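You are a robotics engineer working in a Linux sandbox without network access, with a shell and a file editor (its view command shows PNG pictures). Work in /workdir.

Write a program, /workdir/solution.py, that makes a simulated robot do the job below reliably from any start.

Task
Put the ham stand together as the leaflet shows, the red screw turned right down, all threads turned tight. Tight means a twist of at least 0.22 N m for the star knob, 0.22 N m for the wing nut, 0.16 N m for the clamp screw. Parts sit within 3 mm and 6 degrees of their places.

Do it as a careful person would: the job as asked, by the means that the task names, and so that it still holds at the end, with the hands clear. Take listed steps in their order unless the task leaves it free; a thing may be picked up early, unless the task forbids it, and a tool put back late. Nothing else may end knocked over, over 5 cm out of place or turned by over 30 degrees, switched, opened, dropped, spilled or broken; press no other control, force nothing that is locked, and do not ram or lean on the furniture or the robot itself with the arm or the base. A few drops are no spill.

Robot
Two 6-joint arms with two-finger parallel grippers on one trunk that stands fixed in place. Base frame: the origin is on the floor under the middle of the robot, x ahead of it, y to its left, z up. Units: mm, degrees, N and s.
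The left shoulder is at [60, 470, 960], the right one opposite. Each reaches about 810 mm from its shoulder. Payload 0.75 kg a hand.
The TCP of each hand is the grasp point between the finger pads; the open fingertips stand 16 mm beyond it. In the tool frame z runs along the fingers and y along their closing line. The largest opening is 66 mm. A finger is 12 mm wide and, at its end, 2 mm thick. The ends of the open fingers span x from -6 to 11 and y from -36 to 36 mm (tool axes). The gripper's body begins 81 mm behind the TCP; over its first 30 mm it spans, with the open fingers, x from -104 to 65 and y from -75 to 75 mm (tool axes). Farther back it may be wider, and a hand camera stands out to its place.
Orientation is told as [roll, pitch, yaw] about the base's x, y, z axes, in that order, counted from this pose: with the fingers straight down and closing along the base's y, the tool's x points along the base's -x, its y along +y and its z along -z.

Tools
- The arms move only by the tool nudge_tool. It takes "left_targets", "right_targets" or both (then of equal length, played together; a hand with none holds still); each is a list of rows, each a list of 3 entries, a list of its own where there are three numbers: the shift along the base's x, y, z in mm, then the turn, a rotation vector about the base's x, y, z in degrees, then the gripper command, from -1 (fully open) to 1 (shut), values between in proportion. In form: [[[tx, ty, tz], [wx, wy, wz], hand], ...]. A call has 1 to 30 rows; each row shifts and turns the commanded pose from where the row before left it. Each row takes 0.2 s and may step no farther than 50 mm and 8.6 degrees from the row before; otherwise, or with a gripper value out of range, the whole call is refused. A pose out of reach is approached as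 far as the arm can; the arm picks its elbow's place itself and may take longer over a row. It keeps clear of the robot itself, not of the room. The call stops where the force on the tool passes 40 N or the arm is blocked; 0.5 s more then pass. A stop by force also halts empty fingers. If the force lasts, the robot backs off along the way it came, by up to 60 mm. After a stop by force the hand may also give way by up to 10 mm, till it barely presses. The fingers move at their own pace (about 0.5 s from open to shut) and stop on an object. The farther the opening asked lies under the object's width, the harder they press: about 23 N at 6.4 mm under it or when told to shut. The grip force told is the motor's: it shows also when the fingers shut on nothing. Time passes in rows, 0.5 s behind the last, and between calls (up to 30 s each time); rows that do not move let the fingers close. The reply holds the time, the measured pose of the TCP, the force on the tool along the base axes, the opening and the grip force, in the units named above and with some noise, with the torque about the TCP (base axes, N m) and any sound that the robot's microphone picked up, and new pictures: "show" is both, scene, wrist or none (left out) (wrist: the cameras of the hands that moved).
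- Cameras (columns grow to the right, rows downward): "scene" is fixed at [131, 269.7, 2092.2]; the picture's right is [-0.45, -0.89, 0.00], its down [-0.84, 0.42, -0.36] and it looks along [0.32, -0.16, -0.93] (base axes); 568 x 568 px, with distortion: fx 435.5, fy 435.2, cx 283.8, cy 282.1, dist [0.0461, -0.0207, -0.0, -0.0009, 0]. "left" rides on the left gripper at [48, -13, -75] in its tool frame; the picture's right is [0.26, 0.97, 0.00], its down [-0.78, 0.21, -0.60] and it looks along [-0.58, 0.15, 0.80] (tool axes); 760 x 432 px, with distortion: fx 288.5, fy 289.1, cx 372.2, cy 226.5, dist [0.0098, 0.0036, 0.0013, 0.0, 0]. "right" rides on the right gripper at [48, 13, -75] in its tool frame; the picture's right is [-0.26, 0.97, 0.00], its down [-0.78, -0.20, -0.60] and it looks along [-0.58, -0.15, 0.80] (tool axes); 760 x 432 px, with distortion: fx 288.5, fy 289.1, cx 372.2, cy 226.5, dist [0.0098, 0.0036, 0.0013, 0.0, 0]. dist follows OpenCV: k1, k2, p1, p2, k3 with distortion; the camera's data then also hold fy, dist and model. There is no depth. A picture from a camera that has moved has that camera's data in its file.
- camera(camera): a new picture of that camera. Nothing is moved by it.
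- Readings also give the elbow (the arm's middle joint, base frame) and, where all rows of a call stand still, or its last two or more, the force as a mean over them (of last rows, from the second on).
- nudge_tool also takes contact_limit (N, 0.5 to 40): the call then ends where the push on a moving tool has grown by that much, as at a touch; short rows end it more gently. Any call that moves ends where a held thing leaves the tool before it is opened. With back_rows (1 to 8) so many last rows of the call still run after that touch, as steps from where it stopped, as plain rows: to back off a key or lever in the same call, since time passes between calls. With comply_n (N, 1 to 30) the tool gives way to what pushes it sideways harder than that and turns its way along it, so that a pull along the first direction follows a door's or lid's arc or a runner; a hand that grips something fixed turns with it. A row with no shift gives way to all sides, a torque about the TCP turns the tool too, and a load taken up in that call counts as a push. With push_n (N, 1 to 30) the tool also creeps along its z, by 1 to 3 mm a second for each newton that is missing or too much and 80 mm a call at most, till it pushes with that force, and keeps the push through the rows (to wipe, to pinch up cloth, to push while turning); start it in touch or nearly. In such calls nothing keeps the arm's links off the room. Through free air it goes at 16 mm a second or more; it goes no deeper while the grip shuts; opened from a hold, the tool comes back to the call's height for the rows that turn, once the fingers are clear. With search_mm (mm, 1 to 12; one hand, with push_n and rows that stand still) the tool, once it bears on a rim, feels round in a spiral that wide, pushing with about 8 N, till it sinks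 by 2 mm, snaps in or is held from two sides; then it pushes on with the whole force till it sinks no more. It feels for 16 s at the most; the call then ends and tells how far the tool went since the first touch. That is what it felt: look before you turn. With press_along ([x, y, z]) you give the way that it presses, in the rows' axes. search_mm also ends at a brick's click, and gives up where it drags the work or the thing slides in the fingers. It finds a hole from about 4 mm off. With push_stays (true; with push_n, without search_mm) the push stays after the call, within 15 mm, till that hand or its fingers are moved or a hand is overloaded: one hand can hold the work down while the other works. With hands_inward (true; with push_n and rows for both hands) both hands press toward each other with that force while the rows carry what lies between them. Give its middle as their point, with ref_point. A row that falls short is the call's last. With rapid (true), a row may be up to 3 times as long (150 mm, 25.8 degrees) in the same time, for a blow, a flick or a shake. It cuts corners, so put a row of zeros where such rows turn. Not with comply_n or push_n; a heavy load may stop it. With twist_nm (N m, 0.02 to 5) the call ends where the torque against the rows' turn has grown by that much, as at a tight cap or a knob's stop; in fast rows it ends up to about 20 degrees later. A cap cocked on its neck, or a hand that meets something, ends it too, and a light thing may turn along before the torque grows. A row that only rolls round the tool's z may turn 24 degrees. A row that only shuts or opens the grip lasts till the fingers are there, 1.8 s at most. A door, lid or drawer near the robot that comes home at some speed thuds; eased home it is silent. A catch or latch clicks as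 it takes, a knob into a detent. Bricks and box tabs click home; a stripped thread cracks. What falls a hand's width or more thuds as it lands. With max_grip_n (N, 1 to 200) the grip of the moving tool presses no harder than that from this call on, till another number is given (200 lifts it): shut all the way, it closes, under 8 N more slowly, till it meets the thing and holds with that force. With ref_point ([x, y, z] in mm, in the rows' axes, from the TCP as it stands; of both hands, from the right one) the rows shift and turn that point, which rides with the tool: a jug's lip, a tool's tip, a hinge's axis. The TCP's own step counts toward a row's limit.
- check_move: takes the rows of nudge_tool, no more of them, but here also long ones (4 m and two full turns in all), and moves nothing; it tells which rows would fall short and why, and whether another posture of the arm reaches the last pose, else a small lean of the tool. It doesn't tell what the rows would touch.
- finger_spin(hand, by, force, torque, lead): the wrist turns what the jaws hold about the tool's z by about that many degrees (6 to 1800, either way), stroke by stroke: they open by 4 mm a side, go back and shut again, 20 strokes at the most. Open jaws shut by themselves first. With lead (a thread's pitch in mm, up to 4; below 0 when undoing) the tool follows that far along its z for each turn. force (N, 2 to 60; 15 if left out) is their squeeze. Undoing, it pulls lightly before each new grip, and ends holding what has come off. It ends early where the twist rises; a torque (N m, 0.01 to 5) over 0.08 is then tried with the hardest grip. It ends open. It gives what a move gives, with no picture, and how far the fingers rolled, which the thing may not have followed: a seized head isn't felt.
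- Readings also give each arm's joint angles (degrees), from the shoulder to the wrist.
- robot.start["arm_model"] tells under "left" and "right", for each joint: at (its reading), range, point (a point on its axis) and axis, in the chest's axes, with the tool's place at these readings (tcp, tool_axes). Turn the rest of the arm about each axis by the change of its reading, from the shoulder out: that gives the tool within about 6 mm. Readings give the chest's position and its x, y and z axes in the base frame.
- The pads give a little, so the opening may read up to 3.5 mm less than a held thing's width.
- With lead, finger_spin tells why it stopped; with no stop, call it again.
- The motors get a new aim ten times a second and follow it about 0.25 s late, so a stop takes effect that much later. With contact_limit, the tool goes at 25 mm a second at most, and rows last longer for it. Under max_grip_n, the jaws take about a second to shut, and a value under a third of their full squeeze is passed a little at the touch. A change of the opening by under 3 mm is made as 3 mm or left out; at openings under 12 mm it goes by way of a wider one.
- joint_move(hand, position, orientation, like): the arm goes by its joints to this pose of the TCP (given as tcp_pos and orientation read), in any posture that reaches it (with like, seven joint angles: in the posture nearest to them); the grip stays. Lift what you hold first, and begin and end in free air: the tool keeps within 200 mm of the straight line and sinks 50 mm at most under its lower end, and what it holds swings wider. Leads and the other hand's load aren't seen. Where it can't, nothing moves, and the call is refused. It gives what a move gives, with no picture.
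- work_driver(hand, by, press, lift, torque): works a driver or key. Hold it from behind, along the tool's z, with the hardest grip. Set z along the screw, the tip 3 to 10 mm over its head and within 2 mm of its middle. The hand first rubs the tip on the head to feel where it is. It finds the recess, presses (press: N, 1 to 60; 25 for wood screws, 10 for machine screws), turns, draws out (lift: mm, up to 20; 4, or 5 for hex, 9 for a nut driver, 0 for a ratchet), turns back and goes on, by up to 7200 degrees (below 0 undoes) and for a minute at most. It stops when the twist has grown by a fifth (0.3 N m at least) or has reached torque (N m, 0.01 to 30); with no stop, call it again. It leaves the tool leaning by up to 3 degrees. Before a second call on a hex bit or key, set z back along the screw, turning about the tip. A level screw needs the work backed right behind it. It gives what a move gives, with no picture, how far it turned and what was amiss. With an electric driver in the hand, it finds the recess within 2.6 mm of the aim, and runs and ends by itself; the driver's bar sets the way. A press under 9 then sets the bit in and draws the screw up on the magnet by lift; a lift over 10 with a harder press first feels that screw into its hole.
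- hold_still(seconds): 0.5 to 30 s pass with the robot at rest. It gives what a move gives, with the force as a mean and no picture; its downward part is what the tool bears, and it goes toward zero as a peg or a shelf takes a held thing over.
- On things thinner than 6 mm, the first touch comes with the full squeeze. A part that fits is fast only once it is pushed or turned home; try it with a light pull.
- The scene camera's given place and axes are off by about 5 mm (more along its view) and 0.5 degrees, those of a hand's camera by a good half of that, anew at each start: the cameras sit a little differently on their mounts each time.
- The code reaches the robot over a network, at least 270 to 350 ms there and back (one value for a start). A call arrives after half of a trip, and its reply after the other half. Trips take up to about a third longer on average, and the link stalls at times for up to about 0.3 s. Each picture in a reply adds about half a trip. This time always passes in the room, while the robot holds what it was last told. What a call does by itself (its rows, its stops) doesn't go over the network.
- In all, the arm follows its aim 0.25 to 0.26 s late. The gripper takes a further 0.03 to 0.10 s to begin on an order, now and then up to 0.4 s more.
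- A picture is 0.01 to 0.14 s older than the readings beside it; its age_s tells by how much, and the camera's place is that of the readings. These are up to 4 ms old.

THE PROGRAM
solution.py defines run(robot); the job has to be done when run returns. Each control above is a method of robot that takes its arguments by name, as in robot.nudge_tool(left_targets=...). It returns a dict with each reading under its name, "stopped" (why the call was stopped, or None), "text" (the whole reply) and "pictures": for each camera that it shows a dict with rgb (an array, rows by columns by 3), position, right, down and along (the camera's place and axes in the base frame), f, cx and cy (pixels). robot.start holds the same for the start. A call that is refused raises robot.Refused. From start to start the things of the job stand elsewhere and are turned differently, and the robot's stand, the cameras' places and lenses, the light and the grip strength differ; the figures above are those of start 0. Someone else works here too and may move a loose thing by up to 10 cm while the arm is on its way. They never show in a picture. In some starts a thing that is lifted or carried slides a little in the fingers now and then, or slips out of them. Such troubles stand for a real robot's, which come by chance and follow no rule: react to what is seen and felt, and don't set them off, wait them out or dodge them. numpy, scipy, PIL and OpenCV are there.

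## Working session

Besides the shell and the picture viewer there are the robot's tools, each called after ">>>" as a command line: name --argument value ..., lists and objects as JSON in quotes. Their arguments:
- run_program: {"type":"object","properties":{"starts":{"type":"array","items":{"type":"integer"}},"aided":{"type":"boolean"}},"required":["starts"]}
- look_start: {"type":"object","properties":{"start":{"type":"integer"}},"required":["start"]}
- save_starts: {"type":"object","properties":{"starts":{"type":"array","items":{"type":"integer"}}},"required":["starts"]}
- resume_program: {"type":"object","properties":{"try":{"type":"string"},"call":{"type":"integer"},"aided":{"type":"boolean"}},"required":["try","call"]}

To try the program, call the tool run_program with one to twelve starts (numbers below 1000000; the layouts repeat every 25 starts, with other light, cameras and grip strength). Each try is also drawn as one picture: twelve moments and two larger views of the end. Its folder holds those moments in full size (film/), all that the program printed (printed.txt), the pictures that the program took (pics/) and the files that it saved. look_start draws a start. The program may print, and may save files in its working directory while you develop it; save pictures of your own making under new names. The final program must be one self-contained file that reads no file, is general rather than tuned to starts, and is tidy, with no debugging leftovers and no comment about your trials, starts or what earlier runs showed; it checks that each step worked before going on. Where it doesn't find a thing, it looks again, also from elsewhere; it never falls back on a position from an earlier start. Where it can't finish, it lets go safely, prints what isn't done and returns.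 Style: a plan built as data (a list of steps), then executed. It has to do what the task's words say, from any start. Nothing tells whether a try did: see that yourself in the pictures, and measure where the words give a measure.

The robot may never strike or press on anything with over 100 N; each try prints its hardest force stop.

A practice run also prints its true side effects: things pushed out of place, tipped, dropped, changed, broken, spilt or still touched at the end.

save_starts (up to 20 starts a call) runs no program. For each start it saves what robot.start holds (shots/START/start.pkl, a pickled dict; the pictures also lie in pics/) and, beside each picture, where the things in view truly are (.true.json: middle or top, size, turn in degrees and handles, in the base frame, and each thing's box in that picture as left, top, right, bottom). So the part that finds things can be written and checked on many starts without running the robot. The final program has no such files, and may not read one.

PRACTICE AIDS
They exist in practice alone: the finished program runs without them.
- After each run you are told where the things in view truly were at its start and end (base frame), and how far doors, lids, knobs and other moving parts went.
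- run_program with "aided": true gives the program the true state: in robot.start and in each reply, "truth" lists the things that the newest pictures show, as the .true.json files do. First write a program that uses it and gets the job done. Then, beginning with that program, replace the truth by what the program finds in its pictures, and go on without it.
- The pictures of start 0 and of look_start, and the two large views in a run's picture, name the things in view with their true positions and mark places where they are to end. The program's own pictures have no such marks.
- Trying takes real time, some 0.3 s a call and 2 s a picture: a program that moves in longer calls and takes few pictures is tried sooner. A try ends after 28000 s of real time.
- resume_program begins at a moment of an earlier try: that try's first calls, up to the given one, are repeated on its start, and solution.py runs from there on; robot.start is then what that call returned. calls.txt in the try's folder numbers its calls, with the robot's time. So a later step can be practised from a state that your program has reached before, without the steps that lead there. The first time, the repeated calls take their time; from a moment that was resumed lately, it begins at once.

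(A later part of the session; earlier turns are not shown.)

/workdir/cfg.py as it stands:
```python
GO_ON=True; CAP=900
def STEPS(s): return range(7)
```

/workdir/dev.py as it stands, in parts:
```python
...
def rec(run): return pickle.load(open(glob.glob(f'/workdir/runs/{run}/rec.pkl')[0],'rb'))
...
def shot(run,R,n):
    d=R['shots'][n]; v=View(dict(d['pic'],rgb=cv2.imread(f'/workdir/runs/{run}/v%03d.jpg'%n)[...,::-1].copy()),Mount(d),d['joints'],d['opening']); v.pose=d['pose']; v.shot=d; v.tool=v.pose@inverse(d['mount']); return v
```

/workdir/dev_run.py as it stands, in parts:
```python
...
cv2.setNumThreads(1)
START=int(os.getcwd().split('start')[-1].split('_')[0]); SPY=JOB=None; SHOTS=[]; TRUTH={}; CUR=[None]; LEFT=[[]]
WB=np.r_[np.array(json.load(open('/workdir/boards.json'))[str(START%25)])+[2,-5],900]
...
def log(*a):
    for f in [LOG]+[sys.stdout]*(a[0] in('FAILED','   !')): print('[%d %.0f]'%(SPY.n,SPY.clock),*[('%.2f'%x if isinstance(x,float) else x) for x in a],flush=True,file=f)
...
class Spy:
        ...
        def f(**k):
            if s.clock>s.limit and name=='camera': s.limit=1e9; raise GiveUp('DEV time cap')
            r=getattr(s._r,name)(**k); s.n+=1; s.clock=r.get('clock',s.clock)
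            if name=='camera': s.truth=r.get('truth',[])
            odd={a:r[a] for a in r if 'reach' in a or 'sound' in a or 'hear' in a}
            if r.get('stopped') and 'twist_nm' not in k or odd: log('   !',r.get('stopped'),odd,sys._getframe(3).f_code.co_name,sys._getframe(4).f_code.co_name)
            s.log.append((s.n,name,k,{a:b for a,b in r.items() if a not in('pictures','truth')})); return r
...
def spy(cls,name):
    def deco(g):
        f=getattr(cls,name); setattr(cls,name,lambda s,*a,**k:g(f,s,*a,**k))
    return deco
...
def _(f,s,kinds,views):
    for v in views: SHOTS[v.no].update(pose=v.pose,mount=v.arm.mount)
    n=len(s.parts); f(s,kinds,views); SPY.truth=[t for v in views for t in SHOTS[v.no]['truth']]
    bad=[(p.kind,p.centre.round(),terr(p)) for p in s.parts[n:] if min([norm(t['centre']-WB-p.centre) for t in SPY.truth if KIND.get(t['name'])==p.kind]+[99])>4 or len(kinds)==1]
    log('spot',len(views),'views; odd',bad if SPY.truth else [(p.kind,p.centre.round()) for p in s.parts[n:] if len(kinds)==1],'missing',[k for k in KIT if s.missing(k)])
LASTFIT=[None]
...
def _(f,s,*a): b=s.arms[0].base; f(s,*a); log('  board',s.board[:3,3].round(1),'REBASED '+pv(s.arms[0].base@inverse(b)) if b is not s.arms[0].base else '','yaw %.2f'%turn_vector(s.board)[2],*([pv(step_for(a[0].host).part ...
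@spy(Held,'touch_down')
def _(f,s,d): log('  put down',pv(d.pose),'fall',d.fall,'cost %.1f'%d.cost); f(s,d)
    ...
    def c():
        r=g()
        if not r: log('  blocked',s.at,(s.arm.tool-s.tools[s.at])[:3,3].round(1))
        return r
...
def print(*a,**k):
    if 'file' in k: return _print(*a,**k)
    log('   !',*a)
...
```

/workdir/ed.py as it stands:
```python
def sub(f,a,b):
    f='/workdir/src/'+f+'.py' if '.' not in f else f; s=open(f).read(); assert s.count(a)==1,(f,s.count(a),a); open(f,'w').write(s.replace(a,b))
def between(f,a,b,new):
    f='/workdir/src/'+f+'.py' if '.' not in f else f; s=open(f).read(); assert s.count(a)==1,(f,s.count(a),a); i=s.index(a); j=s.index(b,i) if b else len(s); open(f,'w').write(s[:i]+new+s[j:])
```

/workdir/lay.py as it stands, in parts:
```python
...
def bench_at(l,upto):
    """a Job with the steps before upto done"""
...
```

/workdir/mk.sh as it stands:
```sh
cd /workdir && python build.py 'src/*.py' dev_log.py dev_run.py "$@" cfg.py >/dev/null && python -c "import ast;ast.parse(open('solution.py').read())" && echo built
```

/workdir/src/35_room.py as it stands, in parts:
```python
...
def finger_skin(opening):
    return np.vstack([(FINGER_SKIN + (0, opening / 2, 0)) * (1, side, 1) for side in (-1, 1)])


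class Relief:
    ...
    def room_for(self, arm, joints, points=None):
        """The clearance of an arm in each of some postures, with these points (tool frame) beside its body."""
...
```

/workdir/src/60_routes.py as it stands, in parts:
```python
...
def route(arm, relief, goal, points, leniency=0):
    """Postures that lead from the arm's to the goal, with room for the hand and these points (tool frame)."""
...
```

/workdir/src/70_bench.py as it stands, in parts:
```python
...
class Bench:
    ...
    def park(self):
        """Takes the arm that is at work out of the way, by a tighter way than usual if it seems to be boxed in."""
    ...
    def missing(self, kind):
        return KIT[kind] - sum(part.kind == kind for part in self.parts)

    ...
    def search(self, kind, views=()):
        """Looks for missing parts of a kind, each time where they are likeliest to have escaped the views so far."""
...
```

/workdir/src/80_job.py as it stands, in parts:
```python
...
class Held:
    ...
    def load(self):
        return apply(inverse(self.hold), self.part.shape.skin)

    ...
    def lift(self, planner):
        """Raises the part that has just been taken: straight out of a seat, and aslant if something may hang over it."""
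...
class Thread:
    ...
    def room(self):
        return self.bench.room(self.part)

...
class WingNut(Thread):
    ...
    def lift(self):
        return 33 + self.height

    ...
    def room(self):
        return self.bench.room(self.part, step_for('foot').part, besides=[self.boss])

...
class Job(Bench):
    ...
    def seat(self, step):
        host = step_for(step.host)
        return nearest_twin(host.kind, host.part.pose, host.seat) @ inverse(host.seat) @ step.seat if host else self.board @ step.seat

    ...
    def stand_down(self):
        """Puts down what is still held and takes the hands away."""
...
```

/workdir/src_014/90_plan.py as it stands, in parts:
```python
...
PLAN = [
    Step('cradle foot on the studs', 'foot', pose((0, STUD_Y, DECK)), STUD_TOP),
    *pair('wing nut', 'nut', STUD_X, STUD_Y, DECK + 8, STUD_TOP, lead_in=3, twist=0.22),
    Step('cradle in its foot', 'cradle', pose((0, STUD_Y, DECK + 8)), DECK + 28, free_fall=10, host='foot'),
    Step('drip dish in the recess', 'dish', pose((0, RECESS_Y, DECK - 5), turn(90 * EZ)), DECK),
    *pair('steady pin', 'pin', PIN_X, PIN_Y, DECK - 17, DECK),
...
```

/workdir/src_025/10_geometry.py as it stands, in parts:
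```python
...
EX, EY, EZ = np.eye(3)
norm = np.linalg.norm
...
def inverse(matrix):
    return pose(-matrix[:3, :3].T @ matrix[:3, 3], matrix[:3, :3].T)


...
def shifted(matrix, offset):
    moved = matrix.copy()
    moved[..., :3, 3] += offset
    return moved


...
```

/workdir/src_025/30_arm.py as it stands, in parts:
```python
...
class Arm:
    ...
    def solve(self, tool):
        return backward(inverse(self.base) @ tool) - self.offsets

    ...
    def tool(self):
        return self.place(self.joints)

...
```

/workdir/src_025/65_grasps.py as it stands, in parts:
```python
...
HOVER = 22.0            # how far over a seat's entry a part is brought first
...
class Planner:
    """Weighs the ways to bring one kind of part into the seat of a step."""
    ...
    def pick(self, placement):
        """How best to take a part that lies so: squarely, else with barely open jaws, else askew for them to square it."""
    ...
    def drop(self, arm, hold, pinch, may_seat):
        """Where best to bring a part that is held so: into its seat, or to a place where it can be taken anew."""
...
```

```bash
cd /workdir; export OPENBLAS_NUM_THREADS=1; cat v5.py | cut -c1-400; sed -n 140,175p train.py | cut -c1-500; ls data | grep -c '^025.*jpg'; sed -n '/^def run/,$p' dev_run.py | tail -22 | cut -c1-260; cat dev_log.py | cut -c1-300; free -m
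```

```text
# v5.py KIND RUN.. : sheet of labelled views in which KIND is close
from label import *
ims=[]; kind=sys.argv[1]; k=float(os.environ.get('Z',1)); D=float(os.environ.get('D',135)); every=int(os.environ.get('EV',1)); cnt=0
for r in sys.argv[2:]:
    run='%03d_start%s'%(int(r.split('.')[0]),r.split('.')[1]); LB=pickle.load(open(f'runs/{run}/lab.pkl','rb')); R=rec(run)
    for n in LB:
        f=f'data/{run}_{n:03d}.jpg'
        if not os.path.exists(f): continue
        I=[i for i in LB[n]['items'] if i['kind']==kind]
        if not I: continue
        i=min(I,key=lambda i:norm(apply(i['pose'],PARTS[kind].middle)-LB[n]['pose'][:3,3]))
        if norm(apply(i['pose'],PARTS[kind].middle)-LB[n]['pose'][:3,3])>D: continue
        v=shot(run,R,n); v.pose=LB[n]['pose']; c=v.project(apply(i['pose'],PARTS[kind].middle))
        if not (20<c[0]<740 and 20<c[1]<400) or os.environ.get('LOOSE') and not i['loose']: continue
        cnt+=1
        if cnt%every: continue
        im=cv2.imread(f); L=cv2.imread(f[:-3]+'png',0); e=cv2.morphologyEx(L,cv2.MORPH_GRADIENT,np.ones((2,2),np.uint8))>0; v=shot(run,R,n); v.pose=LB[n]['pose']; c=v.project(apply(i['pose'],PARTS[kind].middle))
        C=cv2.dilate(np.where(L<64,L&15,0).astype(np.uint8),np.ones((2,2),np.uint8)); im=np.clip(im*1.3,0,255).astype(np.uint8); im[(L&64)>0]//=2; im[e]=im[e]//2+np.where(C[e][:,None]==KINDS.index(kind),(0,255,0),(255,0,0))//2
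        im=cv2.warpAffine(im,np.array([[k,0,80-c[0]*k],[0,k,80-c[1]*k]]),(160,160),flags=cv2.INTER_CUBIC); cv2.putText(im,'%s %d %.2f'%(r[3:],n,i['score']),(3,12),0,.4,(255,255,0)); ims.append(im)
print(len(ims)); sheet(ims[:80],10)
        gain=cv2.resize(np.exp(r.normal(0,.08,(3,3))).astype(F),(N,N),interpolation=cv2.INTER_CUBIC)[...,None]*np.exp(r.normal(0,.02,3)+r.normal(0,.15)).astype(F)
        im=cv2.pow(np.maximum(im,0)/128,float(np.exp(r.normal(0,.1))))*128*gain
        if r.random()<.3: im=cv2.GaussianBlur(im,(0,0),r.uniform(.4,1.1))
        if r.random()<.5: im+=r.standard_normal((N,N,1),F)*F(r.uniform(0,5))
        return np.clip(im,0,255),L
def lossgrad(y,L):
    h,w,_=y.shape; Q=s2d(L[...,None]).reshape(-1,4); y=y.reshape(-1,17); n=len(y); ok=(Q<64).all(1); C=Q&15; T=np.zeros((n,17),F); ar=np.arange(n)
    for j in range(4): T[ar,C[:,j]]+=.25
    T[:,16]=((Q&16)>0).mean(1); small=((C>0)&(C!=13)&(C!=15)).any(1); lab=(L&31)[::2,::2]*((L&15)!=15)[::2,::2]
    edge=cv2.morphologyEx(lab,cv2.MORPH_GRADIENT,np.ones((3,3),np.uint8)).ravel()>0
    wt=(ok*(1+1.5*small+2.5*edge)).astype(F)/n; z=np.ascontiguousarray(y[:,:16].T); z-=z.max(0); e=np.exp(z); S=e.sum(0); g=np.empty((n,17),F); g[:,:16]=(e/S).T
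    g[:,16]=p=1/(1+np.exp(-np.clip(y[:,16],-30,30))); l=wt@(np.log(S)-np.einsum('ij,ji->i',T[:,:16],z)); l2=-wt@np.log(np.maximum(1-abs(p-T[:,16]),1e-6))
    g-=T; g*=wt[:,None]; g[:,16]*=1.5; return np.array([l,l2]),g.reshape(h,w,17)
def ortho(M):
    X=M.T if M.shape[0]>M.shape[1] else M; X=X/(np.linalg.norm(X)+1e-9)
    for _ in range(5): A=X@X.T; X=3.4445*X+(-4.775*A+2.0315*A@A)@X
    return X.T if M.shape[0]>M.shape[1] else X
def quant(W,step):
    s=max(np.sqrt((W**2).mean())*step*(1 if W.size>3000 else .5 if W.size>1000 else .2 if W.ndim>1 else .1),abs(W).max()/127,1e-6); return (np.round(W/s)*s).astype(F),s
if __name__=='__main__':
    import multiprocessing as mp
    out,steps,lr0=sys.argv[1],int(sys.argv[2]),float(sys.argv[3]); rng=np.random.default_rng(int(time.time())); P=pickle.load(open(sys.argv[4],'rb')) if len(sys.argv)>4 else init(rng)
    files=sorted(glob.glob('/workdir/data/*.jpg')); hold=E('HOLD','start27,014_start3,014_start2').split(','); D=Data([f for f in files if not any(h in f for h in hold)],rng); QS=E('Q',0.); EV=E('EV',500); NB=E('NB',12)
    DV=Data([f for f in files if any(h in f for h in hold)] or files[::20],np.random.default_rng(0)); VAL=[DV.sample(256,True) for _ in range(150)]; VAL=[(a.astype(np.uint8),b) for a,b in VAL]; del DV
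    def grads(Pq,n):
        U=full(Pq); G=[0*u for u in U]; L=0
        for j in range(n): im,lab=D.sample(E('N2',256) if j==0 else E('N',160)); y,back=net(prep(im,lab>=128),U); l,g=lossgrad(y,lab); back(g*F(1.8 if j==0 else 1),G); L+=l/NB
        return gather(G,Pq),L
    def worker(c):
        D.rng=np.random.default_rng(os.getpid())
        while True: c.send(grads(c.recv(),NB//2))
    two=E('TWO',0)
    if two: c1,c2=mp.Pipe(); mp.Process(target=worker,args=(c2,),daemon=True).start()
    EMA=[p.copy() for p in P]; M=[0*p for p in P]; V=[0*p for p in P]; acc=np.zeros(2); t0=time.time(); gn=1; print('params',sum(p.size for p in P),flush=True)
    for t in range(1,steps+1):
        Pq=[quant(p,QS)[0] for p in P] if QS else P
1690
def run(robot):
    global SPY,JOB
    SPY=Spy(robot); JOB=job=Job(SPY) if not SPY.clock else Job.__new__(Job); left=list(STEPS(START))
    try:
        if SPY.clock>0:
            ck=min(glob.glob('/workdir/runs/*_start%d*/ck_*.pkl'%START),key=lambda f:(round(abs(float(f.split('ck_')[1][:-4])-SPY.clock),1),-os.path.getmtime(f))); st,old,SPY.n=pickle.load(open(ck,'rb')); log('resume',ck)
            job.arms=[Arm.__new__(Arm) for _ in 'lr']
            for a,d in zip(job.arms,st.pop('arms')): a.__dict__.update(d); a.robot=SPY
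            job.__dict__.update(st); job.busy=next((a for a in job.arms if a.side==st['busy']),None); job.parts=[Part(**d) for d in st['parts']]; [setattr(q,'part',job.parts[i]) for q,i in zip(PLAN,st['steps']) if i is not None]; left=[k for k in left if old a
        else: job.survey(); checkpoint(left)
        while left:
            CUR[0]=k=left.pop(0); LEFT[0]=left; step=PLAN[int(k)]; log('STEP',k,step.name); SPY.limit=SPY.clock+CAP
            try: job.do(step)
            except Exception as e:
                log('FAILED',repr(e),'' if isinstance(e,(Trouble,GiveUp)) else traceback.format_exc(),[x.name for x in traceback.extract_tb(e.__traceback__) if x.name not in('_','<lambda>')])
                job.stand_down()
                if not GO_ON: break
            checkpoint(left)
        job.park()
    finally: save()

import pickle,time,json,os
np.set_printoptions(suppress=True,linewidth=200,precision=2)
class Spy:
    """records what the robot is told and answers"""
    def __init__(s,robot): s._r=robot; s.start=robot.start; s.Refused=robot.Refused; s.log=[]; s.last=robot.start; s.n=0
    def __getattr__(s,name):
        def f(**k):
            r=getattr(s._r,name)(**k); s.last=r; s.n+=1
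            odd=[a for a in r if 'reach' in a]
            if r.get('stopped') or odd: print('   !',s.n,r.get('stopped'),odd)
            s.log.append((name,k,{a:b for a,b in r.items() if a not in('pictures','text')})); return r
        return f
def layout_of(start):
    """board centre in the base frame, from the aided truth"""
    for s in range(25):
        T=json.load(open(f'/workdir/shots/{s}/pics/000_scene.true.json'))['things']
        if sum(any(norm(np.subtract(t['centre'],u['centre']))<3 for u in start['truth']) for t in T)>9: return s,np.r_[np.array(json.load(open('/workdir/boards.json'))[str(s)])+[2,-2],900]
KIND={'column foot ring':'ring','turned column':'column','spacer sleeve':'sleeve','steady pin':'pin','notched yoke':'yoke','clamp bar':'bar','cradle foot':'foot','ham cradle':'cradle','drip dish':'dish','star knob':'knob','wing nut':'nut','clamp screw':'screw'}
               total        used        free      shared  buff/cache   available
Mem:            3984         446        2822          13        1011        3538
Swap:              0           0           0
```

```bash
cd /workdir; export OPENBLAS_NUM_THREADS=1; python - <<'E'
from ed import *
import json
sub('dev_run.py',"json.load(open('/workdir/boards.json'))",json.dumps(json.load(open('boards.json'))))
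sub('dev_run.py',"START=int(os.getcwd().split('start')[-1].split('_')[0]);","START=int(''.join(c for c in os.getcwd().split('start')[-1].split('_')[0] if c.isdigit()) or 0);")
sub('dev_run.py',"        job.park()\n","        job.stand_down()\n")
sub('dev_run.py',"@spy(Held,'touch_down')","""@spy(Held,'lift')
def _(f,s,p):
    a=s.arm.tool[:3,3]; f(s,p); d=s.arm.tool[:3,3]-a
    if norm(d[:2])>6: log('  lifted',d.round())
@spy(Bench,'search')
def _(f,s,k,*a): n=len(SHOTS); log('  search',k,s.last_seen.get(k)); f(s,k,*a); log('  searched',k,len(SHOTS)-n,'views; missing',s.missing(k))
@spy(Held,'touch_down')""")
sub('dev_run.py',"    log('spot',len(views)","    if len(kinds)>1 or s.parts[n:]: log('spot',len(views)")
open('cfg.py','w').write("GO_ON=True; CAP=1100\ndef STEPS(s): return list(range(18))+[3.5,4.5,5.5,6.5]\n")
E
cat > q.py <<'E'
from lay import *
class Rob:
    def nudge_tool(s,**k): raise KeyError
for l,k in ((16,3),(15,1),(3,5)):
    b=bench_at(l,k); st=PLAN[k]; part=[p for p in b.parts if p.kind==st.kind and not p.seated][0]; P=Planner(b.arms,b.room(part),st,b.seat(st)); pk=P.pick(part.pose); a=pk.arm; a.joints=a.solve(pk.tool); a.opening=pk.grasp.pinch.width
    h=Held(b,part,a,pk.grasp.pinch,[inverse(pk.pose)@pk.tool])
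    def sl(g,p): print(l,'lift',(g-a.tool)[:3,3].round()); a.joints=a.solve(g)
    a.slide=sl; h.lift(P); d=P.drop(a,h.hold,h.pinch,True); hov=shifted(d.pose,(st.depth*d.is_seat+HOVER)*EZ)@h.hold; pts=np.vstack([finger_skin(a.opening),h.load])
    R=route(a,P.room.whole,a.solve(hov),pts); J=[a.joints]+R; print(' route',[P.room.whole.room_for(a,between(x,y),pts).round()[::3].tolist() for x,y in zip(J,J[1:])])
run='025_start140'; R=rec(run); b=bench_at(15,0); b.last_seen={}; b.parts=[p for p in b.parts if p.kind!='nut']; V=[shot(run,R,s['no']) for s in R['shots'] if s['tag'].startswith('sweep<survey')]; print(len(V))
def la(c,*a,**k): print(c,end=' '); return []
b.looks_at=la; b.spot=lambda *a:0; b.search('nut',V)
E
time python q.py; sh mk.sh
```

```text
16 lift [12. 22. 30.]
 route [[12.0, 15.0, 15.0, 15.0, 15.0, 15.0, 15.0, 15.0, 15.0, 15.0], [15.0, 15.0, 15.0, 15.0, 15.0, 15.0, 15.0, 15.0, 15.0, 15.0, 15.0, 15.0, 15.0]]
15 lift [ 0.  0. 30.]
 route [[15.0, 15.0, 15.0, 15.0, 15.0, 15.0, 15.0, 15.0, 15.0, 15.0, 15.0, 15.0, 15.0, 15.0, 15.0, 15.0, 15.0, 15.0, 15.0, 15.0, 15.0, 15.0, 15.0, 15.0, 15.0], [15.0, 15.0]]
3 lift [ 0.  0. 30.]
 route [[13.0, 15.0, 15.0, 15.0, 15.0, 15.0], [15.0, 15.0, 15.0, 15.0, 15.0], [15.0, 15.0]]
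24
[-122. -416.    6.] [ -90. -608.    6.] [ -90. -480.   14.] [ -90. -256.   14.] [ -90. -384.   14.] [ -58. -576.    6.] [-122. -192.    6.] [ -90. -320.   14.] [ -26. -608.    6.] [ -90. -512.   14.] [ 166. -608.    6.] [ 198. -512.    6.] [   6. -512.   14.] [-122. -160.    6.] [ -90. -416.   14.] [  6. -96.  39.] [ -90. -608.    6.] [  70. -576.    6.] [102. -64.  14.] [ -58. -320.   14.] [ 166. -416.    6.] [ -90. -256.   14.] [-90. -96.  14.] [ 134. -608.    6.] [ -90. -512.   14.] built
real	0m6.850s
user	0m6.754s
sys	0m0.092s
```

```bash
cd /workdir; export OPENBLAS_NUM_THREADS=1; rm -f view/*.png; D=190 EV=3 python v5.py pin 25.147 25.140 25.132 25.138 25.146
```

```text
104
```

View /workdir/view/a.png

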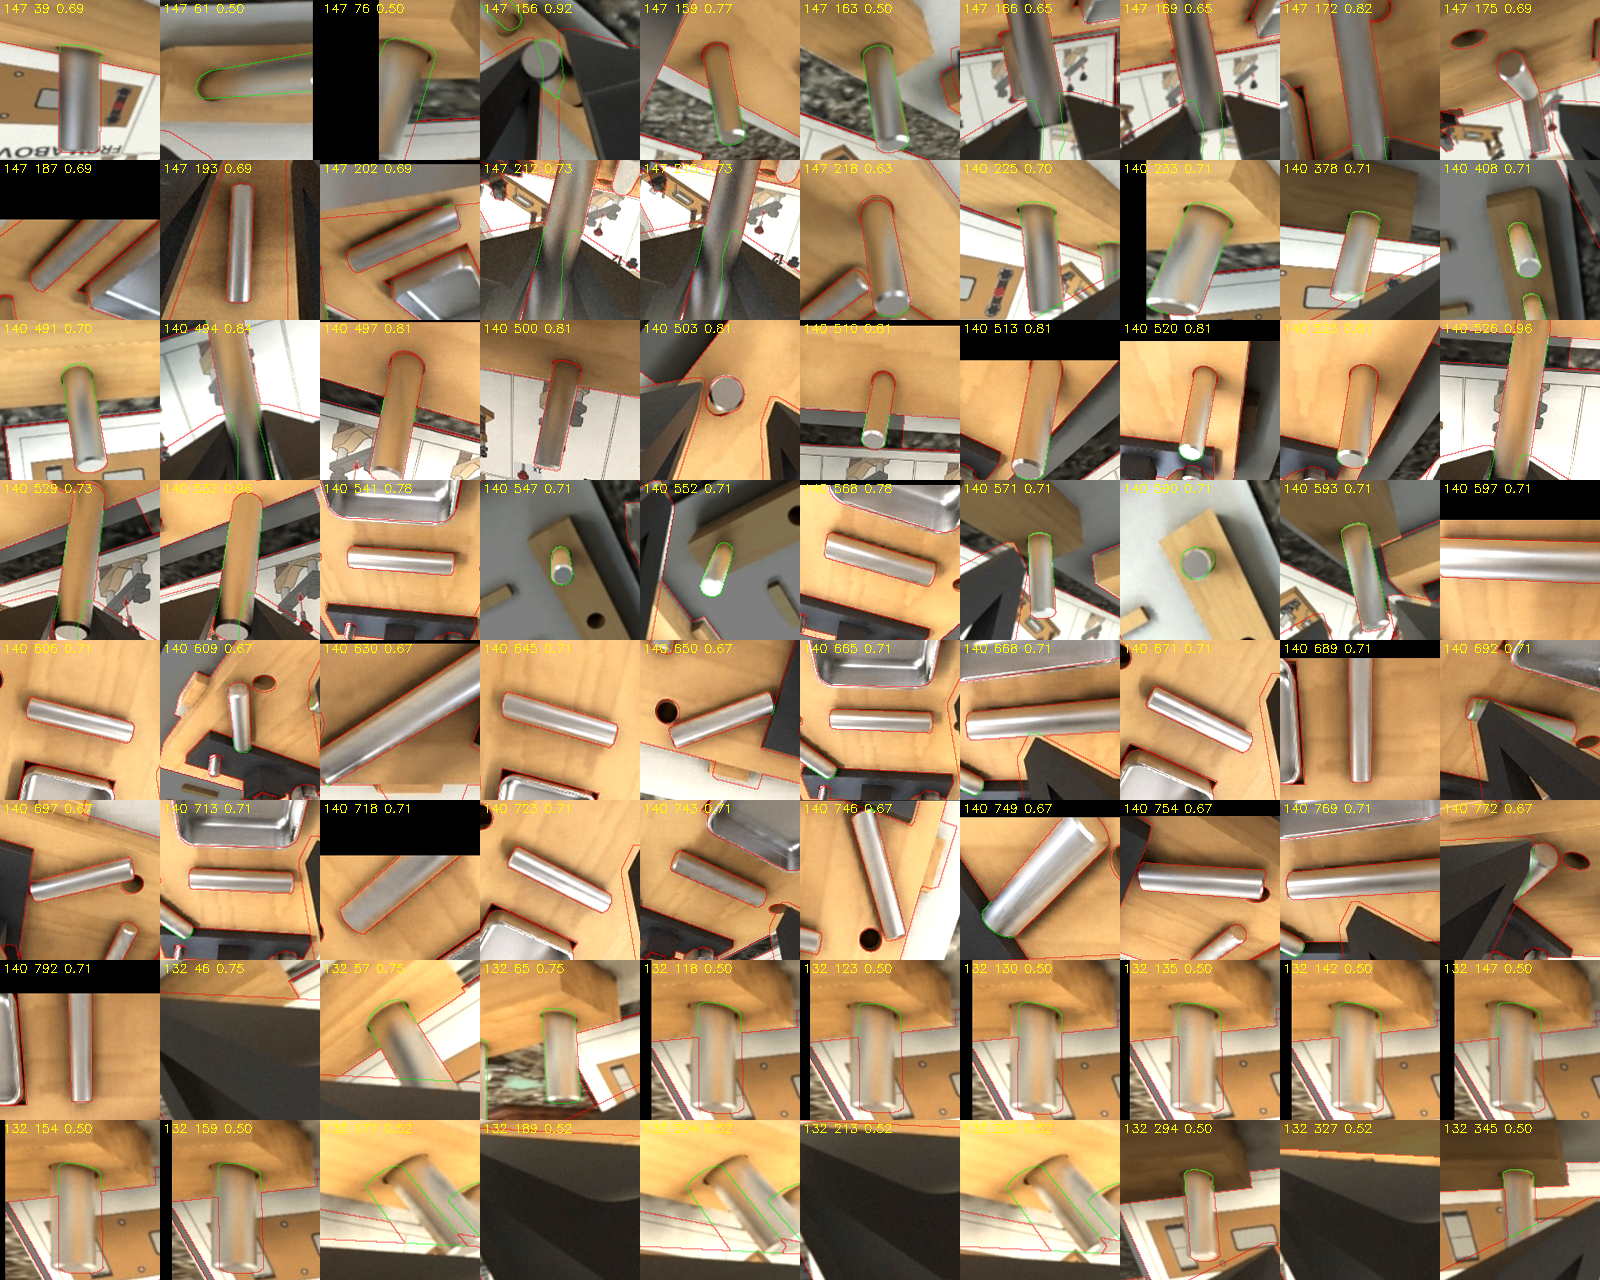

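```bash
cd /workdir; export OPENBLAS_NUM_THREADS=1; python - <<'E'
import glob,os
for f in glob.glob('data/025_*'):
    r,n=f.split('start')[1][:-4].split('_'); n=int(n)
    if r=='132' and n>=80 or r=='141' and n>=115 or r=='140' and 60<n<225 and n%2 or r=='147' and n in(156,165,166,167,168,169,211,212,213,214,215,216): os.remove(f)
E
ls data | grep -c '^025.*jpg'
(NB=14 EV=2000 DECAY=1000 nice -n 19 python train.py net7.pkl 400000 .002 net6.pkl > net7.log 2>&1 &); sed -n 175,200p train.py | cut -c1-400
```

```text
1198
        Pq=[quant(p,QS)[0] for p in P] if QS else P
        if two: c1.send(Pq); G,l=grads(Pq,NB//2); G2,l2=c1.recv(); G=[a+b for a,b in zip(G,G2)]; l=l+l2
        else: G,l=grads(Pq,NB)
        acc+=l; lr=lr0*min(1,t/100)*min(1,E('DECAY',1.4)*(1-t/steps)+.01); n=sum((g**2).sum() for g in G)**.5; gn=.98*gn+.02*min(n,3*gn) if t>1 else n; c=min(1,2*gn/n)
        for i,(p,g,m,v) in enumerate(zip(P,G,M,V)):
            g*=c; m*=.92; m+=.08*g; v*=.99; v+=.01*g*g; u=m/(np.sqrt(v/(1-.99**t))+1e-9)
            if p.ndim>1:
                if SPEC[i//2][0]!='head': z=(.92*m+.08*g).reshape(-1,p.shape[3]); u=(ortho(z)*(.25*max(z.shape)**.5)).reshape(p.shape)
                p*=1-lr*E('WD',.05)
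            p-=F(lr)*u
        for e,p in zip(EMA,P): e+=(p-e)*F(max(.003,1/t))
        if t%EV==0: pickle.dump(EMA,open(out+'.ema','wb')); U=full(Pq if QS else EMA); print(t,(acc/EV).round(4),np.mean([lossgrad(net(prep(a,b>=128),U)[0],b)[0] for a,b in VAL],0).round(4),int(time.time()-t0),flush=True); acc[:]=0; pickle.dump(P,open(out,'wb'))
    pickle.dump(P,open(out,'wb'))
```

>>> run_program --starts '[215,216]' --aided true

```text
start 215: the program ran to its end; ended at 3753 s after 1738 calls; force stops 0; side effects: none; picture: runs/026_start215/film.png
truly, at the start (base frame, mm): column foot ring middle [306.0, 207.0, 911.0], turned 171.0 degrees; turned column middle [573.0, 397.0, 940.0], turned -115.0 degrees; spacer sleeve middle [421.0, 673.0, 915.0], turned 157.0 degrees; steady pin middle [493.0, -170.0, 946.0], turned -90.0 degrees; column foot ring middle [400.0, 445.0, 913.0], turned -44.0 degrees; turned column middle [438.0, 364.0, 948.0], turned -169.0 degrees; spacer sleeve middle [561.0, 343.0, 915.0], turned -99.0 degrees; steady pin middle [493.0, -225.0, 946.0], turned -90.0 degrees; notched yoke middle [548.0, 552.0, 914.0], turned 89.0 degrees; clamp bar middle [350.0, 399.0, 914.0], turned -99.0 degrees; cradle foot middle [421.0, -210.0, 929.0], turned -90.0 degrees; ham cradle middle [529.0, -396.0, 936.0], turned 37.0 degrees; drip dish middle [346.0, -409.0, 917.0], turned 2.0 degrees; star knob middle [469.0, 675.0, 913.0], turned 4.0 degrees; wing nut middle [299.0, -238.0, 910.0], turned 72.0 degrees; star knob middle [334.0, 693.0, 916.0], turned 143.0 degrees
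truly, at the end (base frame, mm): column foot ring middle [473.0, 253.0, 938.0], turned 52.0 degrees; turned column middle [377.0, 254.0, 983.0], turned -158.0 degrees; steady pin middle [370.0, 37.0, 947.0], turned -75.0 degrees; column foot ring middle [377.0, 254.0, 938.0], turned 23.0 degrees; turned column middle [472.0, 254.0, 983.0], turned -140.0 degrees; steady pin middle [480.0, 37.0, 947.0], turned -165.0 degrees; notched yoke middle [424.0, 254.0, 1037.0], turned 0.0 degrees; clamp bar middle [426.0, 253.0, 1087.0], turned 0.0 degrees; cradle foot middle [424.0, -45.0, 947.0], turned 180.0 degrees; ham cradle middle [425.0, -45.0, 969.0], turned 1.0 degrees; drip dish middle [426.0, 135.0, 937.0], turned 90.0 degrees; star knob middle [473.0, 254.0, 1106.0], turned -166.0 degrees; wing nut middle [381.0, -46.0, 951.0], turned -28.0 degrees; star knob middle [377.0, 254.0, 1106.0], turned -129.0 degrees; wing nut middle [469.0, -46.0, 951.0], turned 2.0 degrees; clamp screw middle [426.0, 253.0, 1090.0], turned 77.0 degrees
[1106 2294]    ! yoke on the columns: a sleeve beside it seems to have been moved
[1303 2643]    ! board checked from afar (0.0 0.0 -0.0|0 0 0)
[1313 2665]    ! far star knob: the part is not where it was
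[1420 2957]    ! near star knob: the part is not where it was

start 216: the program ran to its end; ended at 8844 s after 3837 calls; force stops 0; side effects: ham knob1 on the floor; sanding block was pushed out of place; picture: runs/026_start216/film.png
truly, at the start (base frame, mm): column foot ring middle [416.0, 218.0, 913.0], turned 56.0 degrees; turned column middle [691.0, 434.0, 925.0], turned -82.0 degrees; spacer sleeve middle [417.0, 342.0, 923.0], turned 69.0 degrees; steady pin middle [593.0, -320.0, 946.0], turned -90.0 degrees; column foot ring middle [417.0, 514.0, 910.0], turned 167.0 degrees; turned column middle [582.0, 319.0, 948.0], turned 89.0 degrees; spacer sleeve middle [461.0, 327.0, 923.0], turned 176.0 degrees; steady pin middle [593.0, -375.0, 946.0], turned -90.0 degrees; notched yoke middle [526.0, 255.0, 922.0], turned -90.0 degrees; clamp bar middle [499.0, 427.0, 920.0], turned 141.0 degrees; cradle foot middle [451.0, -296.0, 922.0], turned -5.0 degrees; ham cradle middle [552.0, -658.0, 919.0], turned 171.0 degrees; drip dish middle [460.0, -496.0, 917.0], turned 177.0 degrees; star knob middle [579.0, 215.0, 921.0], turned -123.0 degrees; wing nut middle [427.0, -384.0, 916.0], turned -16.0 degrees; star knob middle [581.0, 514.0, 913.0], turned -8.0 degrees
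truly, at the end (base frame, mm): column foot ring middle [637.0, 40.0, 938.0], turned 7.0 degrees; turned column middle [640.0, 40.0, 983.0], turned -64.0 degrees; steady pin middle [578.0, -109.0, 938.0], turned -111.0 degrees; column foot ring middle [732.0, 45.0, 931.0], turned -3.0 degrees; turned column middle [735.0, 46.0, 976.0], turned -169.0 degrees; steady pin middle [751.0, -171.0, 940.0], turned -126.0 degrees; notched yoke middle [692.0, 44.0, 1033.0], turned 3.0 degrees; clamp bar middle [695.0, 43.0, 1083.0], turned -176.0 degrees; cradle foot middle [701.0, -256.0, 943.0], turned 3.0 degrees; ham cradle middle [702.0, -256.0, 965.0], turned -1.0 degrees; drip dish middle [692.0, -77.0, 933.0], turned 93.0 degrees; wing nut middle [658.0, -259.0, 950.0], turned -52.0 degrees; star knob middle [744.0, 46.0, 1099.0], turned -179.0 degrees; clamp screw middle [740.0, 10.0, 935.0], turned 88.0 degrees; small drawer front middle [516.0, 680.0, 912.0], turned -93.0 degrees
here is no way to take hold of the part
[3144 7207]    ! drip dish in the recess: there is no place to look at the part from
[3154 7226]    ! board checked from afar (-0.0 0.0 -0.0|0 0 0)
[3198 7350]    ! drip dish in the recess: there is no way to take hold of the part
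[3204 7362]    ! drip dish in the recess: there is no way to take hold of the part
[3210 7375]    ! drip dish in the recess: there is no way to take hold of the part
[3216 7387]    ! drip dish in the recess: there is no way to take hold of the part
[3222 7401]    ! drip dish in the recess: there is no way to take hold of the part
[3228 7414]    ! drip dish in the recess: there is no way to take hold of the part
[3234 7427]    ! drip dish in the recess: there is no way to take hold of the part
[3240 7439]    ! drip dish in the recess: there is no way to take hold of the part
[3246 7452]    ! drip dish in the recess: there is no way to take hold of the part
[3252 7465]    ! drip dish in the recess: there is no way to take hold of the part
[3258 7478]    ! drip dish in the recess: there is no way to take hold of the part
[3264 7491]    ! drip dish in the recess: there is no way to take hold of the part
[3270 7504]    ! drip dish in the recess: there is no way to take hold of the part
[3276 7516]    ! drip dish in the recess: there is no way to take hold of the part
[3282 7529]    ! drip dish in the recess: there is no way to take hold of the part
[3288 7542]    ! drip dish in the recess: there is no way to take hold of the part
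[3289 7547] FAILED GiveUp('DEV time cap')  ['run', 'do', 'take', 'approach', 'looks_at', 'look_at', 'look', 'f']
[3302 7580]    ! board checked from afar (-0.0 0.0 -0.0|0 0 0)
[3312 7600]    ! board checked from afar (-0.0 0.0 -0.0|0 0 0)
[3322 7619]    ! board checked from afar (-0.0 0.0 -0.0|0 0 0)
[3322 7619]    ! far steady pin: the part is not where it was
[3332 7639]    ! board checked from afar (-0.0 0.0 -0.0|0 0 0)
[3373 7714]    ! board checked from afar (-0.0 0.0 -0.0|0 0 0)
[3383 7734]    ! board checked from afar (-0.0 0.0 -0.0|0 0 0)
[3394 7757]    ! board checked from afar (-0.0 0.0 -0.0|0 0 0)
[3404 7777]    ! board checked from afar (-0.0 0.0 -0.0|0 0 0)
[3414 7799]    ! board checked from afar (-0.0 0.0 -0.0|0 0 0)
[3414 7799]    ! near steady pin: the part is not where it was
[3424 7822]    ! board checked from afar (-0.0 0.0 -0.0|0 0 0)
[3835 8839] FAILED GiveUp('DEV time cap')  ['run', 'do', 'next_part', 'search', 'looks_at', 'look_at', 'look', 'f']
```

```bash
cd /workdir; cat net7.log; grep -n -E "STEP|   !|FAILED|search|lifted" runs/026_start216/log.txt | cut -c1-170 | head -90
```

```text
params 205871
2000 [0.719 0.041] [0.2568 0.0136] 876
4000 [0.7178 0.0416] [0.2553 0.0137] 1806
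6000 [0.7134 0.0409] [0.2775 0.0134] 2792
8000 [0.7144 0.0411] [0.2554 0.0131] 3608
10000 [0.7083 0.0406] [0.2711 0.0139] 4382
12000 [0.7055 0.0411] [0.2607 0.0142] 5127
14000 [0.7149 0.0411] [0.2554 0.013 ] 5907
16000 [0.7067 0.0404] [0.254  0.0137] 6699
18000 [0.7104 0.0409] [0.2634 0.0136] 7594
20000 [0.7108 0.0405] [0.2583 0.0144] 8341
22000 [0.7058 0.0415] [0.2518 0.0129] 9201
24000 [0.7201 0.0404] [0.2687 0.0131] 10058
26000 [0.7041 0.0407] [0.2609 0.0134] 10976
28000 [0.7069 0.0402] [0.2608 0.0132] 12096
30000 [0.7156 0.0414] [0.2614 0.0134] 12844
32000 [0.7095 0.0412] [0.2573 0.0133] 13639
34000 [0.7099 0.0413] [0.2478 0.0136] 14440
36000 [0.7077 0.0406] [0.2771 0.0135] 15228
3:[86 226] STEP 0 cradle foot on the studs
18:[137 320] STEP 1 far wing nut
72:[356 824] STEP 2 near wing nut
126:[513 1223] STEP 3 cradle in its foot
131:[533 1263]   lifted [13. 22. 29.]
153:[612 1398] STEP 4 drip dish in the recess
190:[730 1602] STEP 5 far steady pin
205:[773 1677] STEP 6 near steady pin
224:[841 1797] STEP 7 far foot ring
239:[888 1900] STEP 8 near foot ring
246:[911 1948]    ! stopped in row 5 (left hand): the held thing left the tool; the commanded pose is now the measured one {} travel go
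247:[911 1948]    ! near foot ring: stopped in row 5 (left hand): the held thing left the tool; the commanded pose is now the measured one
249:[913 1951]    ! near foot ring: the part has slipped out of the fingers
251:[918 1965]   search ring [-71.45 239.5  176.91]
253:[922 1973]   searched ring 2 views; missing 0
267:[976 2089] STEP 9 far column
273:[998 2131]    ! stopped in row 4 (left hand): the held thing left the tool; the commanded pose is now the measured one {} travel go
274:[998 2131]    ! far column: stopped in row 4 (left hand): the held thing left the tool; the commanded pose is now the measured one
276:[1000 2132]    ! far column: the part has slipped out of the fingers
278:[1005 2142]   search column [ 57.15 308.2  162.07]
280:[1009 2150]   searched column 2 views; missing 0
284:[1021 2173]   lifted [-10.   0.  28.]
295:[1058 2255] STEP 10 near column
300:[1077 2291]   lifted [-25.   2.  26.]
311:[1106 2351] STEP 11 yoke on the columns
327:[1158 2446] STEP 12 far spacer sleeve
328:[1168 2465]    ! board checked from afar (-0.0 0.0 0.0|0 0 0)
340:[1214 2564]    ! board checked from afar (-0.0 0.0 0.0|0 0 0)
344:[1215 2567] STEP 13 near spacer sleeve
356:[1265 2658]    ! board checked from afar (-0.0 0.0 0.0|0 0 0)
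360:[1266 2661] STEP 14 clamp bar
361:[1276 2680]    ! board checked from afar (-0.0 0.0 0.0|0 0 0)
376:[1308 2744] STEP 15 far star knob
389:[1360 2833]    ! board checked from afar (-1.9 -1.2 0.4|-0 -0 -0)
404:[1458 3117]    ! board checked from afar (-0.0 0.0 -0.0|0 0 0)
408:[1459 3119] STEP 16 near star knob
420:[1503 3189]    ! board checked from afar (-0.0 0.0 -0.0|0 0 0)
426:[1509 3208]    ! None {'heard': 'thud'} swing_back work
428:[1524 3249]    ! near star knob: it is not to be seen on its thread
429:[1535 3269]    ! board checked from afar (-0.0 0.0 -0.0|0 0 0)
431:[1545 3290]    ! board checked from afar (-0.0 0.0 -0.0|0 0 0)
435:[1555 3310]    ! board checked from afar (-0.0 0.0 -0.0|0 0 0)
440:[1568 3338]   lifted [-18.  -0.   9.]
443:[1573 3346]    ! stopped in row 9 (left hand): the held thing left the tool; the commanded pose is now the measured one {} travel go
444:[1573 3346]    ! near star knob: stopped in row 9 (left hand): the held thing left the tool; the commanded pose is now the measured one
446:[1575 3348]    ! near star knob: the part has slipped out of the fingers
447:[1586 3370]    ! board checked from afar (-0.0 0.0 -0.0|0 0 0)
449:[1586 3370]   search knob [-48.53 171.28 262.84]
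451:[1590 3380]   searched knob 2 views; missing 0
470:[1667 3530]    ! board checked from afar (-0.0 0.0 -0.0|0 0 0)
472:[1677 3549]    ! board checked from afar (-0.0 0.0 -0.0|0 0 0)
476:[1687 3571]    ! board checked from afar (-0.0 0.0 -0.0|0 0 0)
488:[1721 3625]    ! None {'heard': 'thud, thud, thud, thud'} travel go
489:[1731 3643]    ! board checked from afar (-0.0 0.0 -0.0|0 0 0)
491:[1741 3662]    ! board checked from afar (-0.0 0.0 -0.0|0 0 0)
494:[1741 3662]    ! near star knob: the part is not where it was
495:[1751 3683]    ! board checked from afar (-0.0 0.0 -0.0|0 0 0)
497:[1751 3683]   search knob [-48. 155. 213.]
499:[1755 3691]   searched knob 2 views; missing 0
501:[1758 3708]    ! near star knob: the part is not where it was
502:[1769 3736]    ! board checked from afar (-0.0 0.0 -0.0|0 0 0)
504:[1769 3736]   search knob [ 118.98 -164.15   15.94]
505:[1970 4222] FAILED GiveUp('DEV time cap')  ['run', 'do', 'next_part', 'search', 'looks_at', 'look_at', 'look', 'f']
507:[1972 4229] STEP 17 red clamp screw
508:[1982 4250]    ! board checked from afar (-0.0 0.0 -0.0|0 0 0)
527:[2030 4340]    ! None {'heard': 'thud'} withdraw let_go
528:[2044 4374]    ! board checked from afar (-0.0 0.0 -0.0|0 0 0)
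530:[2054 4394]    ! board checked from afar (-0.0 0.0 -0.0|0 0 0)
533:[2054 4394]    ! red clamp screw: the part is not where it was
534:[2064 4417]    ! board checked from afar (-0.0 0.0 -0.0|0 0 0)
536:[2064 4417]   search screw [  0.   155.   197.55]
538:[2068 4430]   searched screw 2 views; missing 0
542:[2090 4476]    ! red clamp screw: the hand is held up
545:[2102 4516]    ! red clamp screw: there is no way to take hold of the part
547:[2104 4521]    ! red clamp screw: the part is not where it was
548:[2114 4544]    ! board checked from afar (-0.0 0.0 -0.0|0 0 0)
550:[2114 4544]   search screw [ -8.5  112.75  50.87]
552:[2118 4555]   searched screw 2 views; missing 0
559:[2141 4644]    ! red clamp screw: the views of the part do not agree
561:[2147 4654]    ! red clamp screw: there is no way to take hold of the part
566:[2164 4702]    ! red clamp screw: there is no way to take hold of the part
570:[2178 4756]    ! red clamp screw: there is no way to take hold of the part
572:[2180 4764]    ! red clamp screw: the part is not where it was
573:[2190 4786]    ! board checked from afar (-0.0 0.0 -0.0|0 0 0)
575:[2190 4786]   search screw [ -3.49 113.25  52.17]
577:[2194 4798]   searched screw 2 views; missing 0
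583:[2222 4863]    ! red clamp screw: the fingers have missed their hold
585:[2225 4869]    ! red clamp screw: the part is not where it was
586:[2237 4901]    ! board checked from afar (-0.0 0.0 -0.0|0 0 0)
588:[2237 4901]   search screw [  0.24 114.4   49.65]
```

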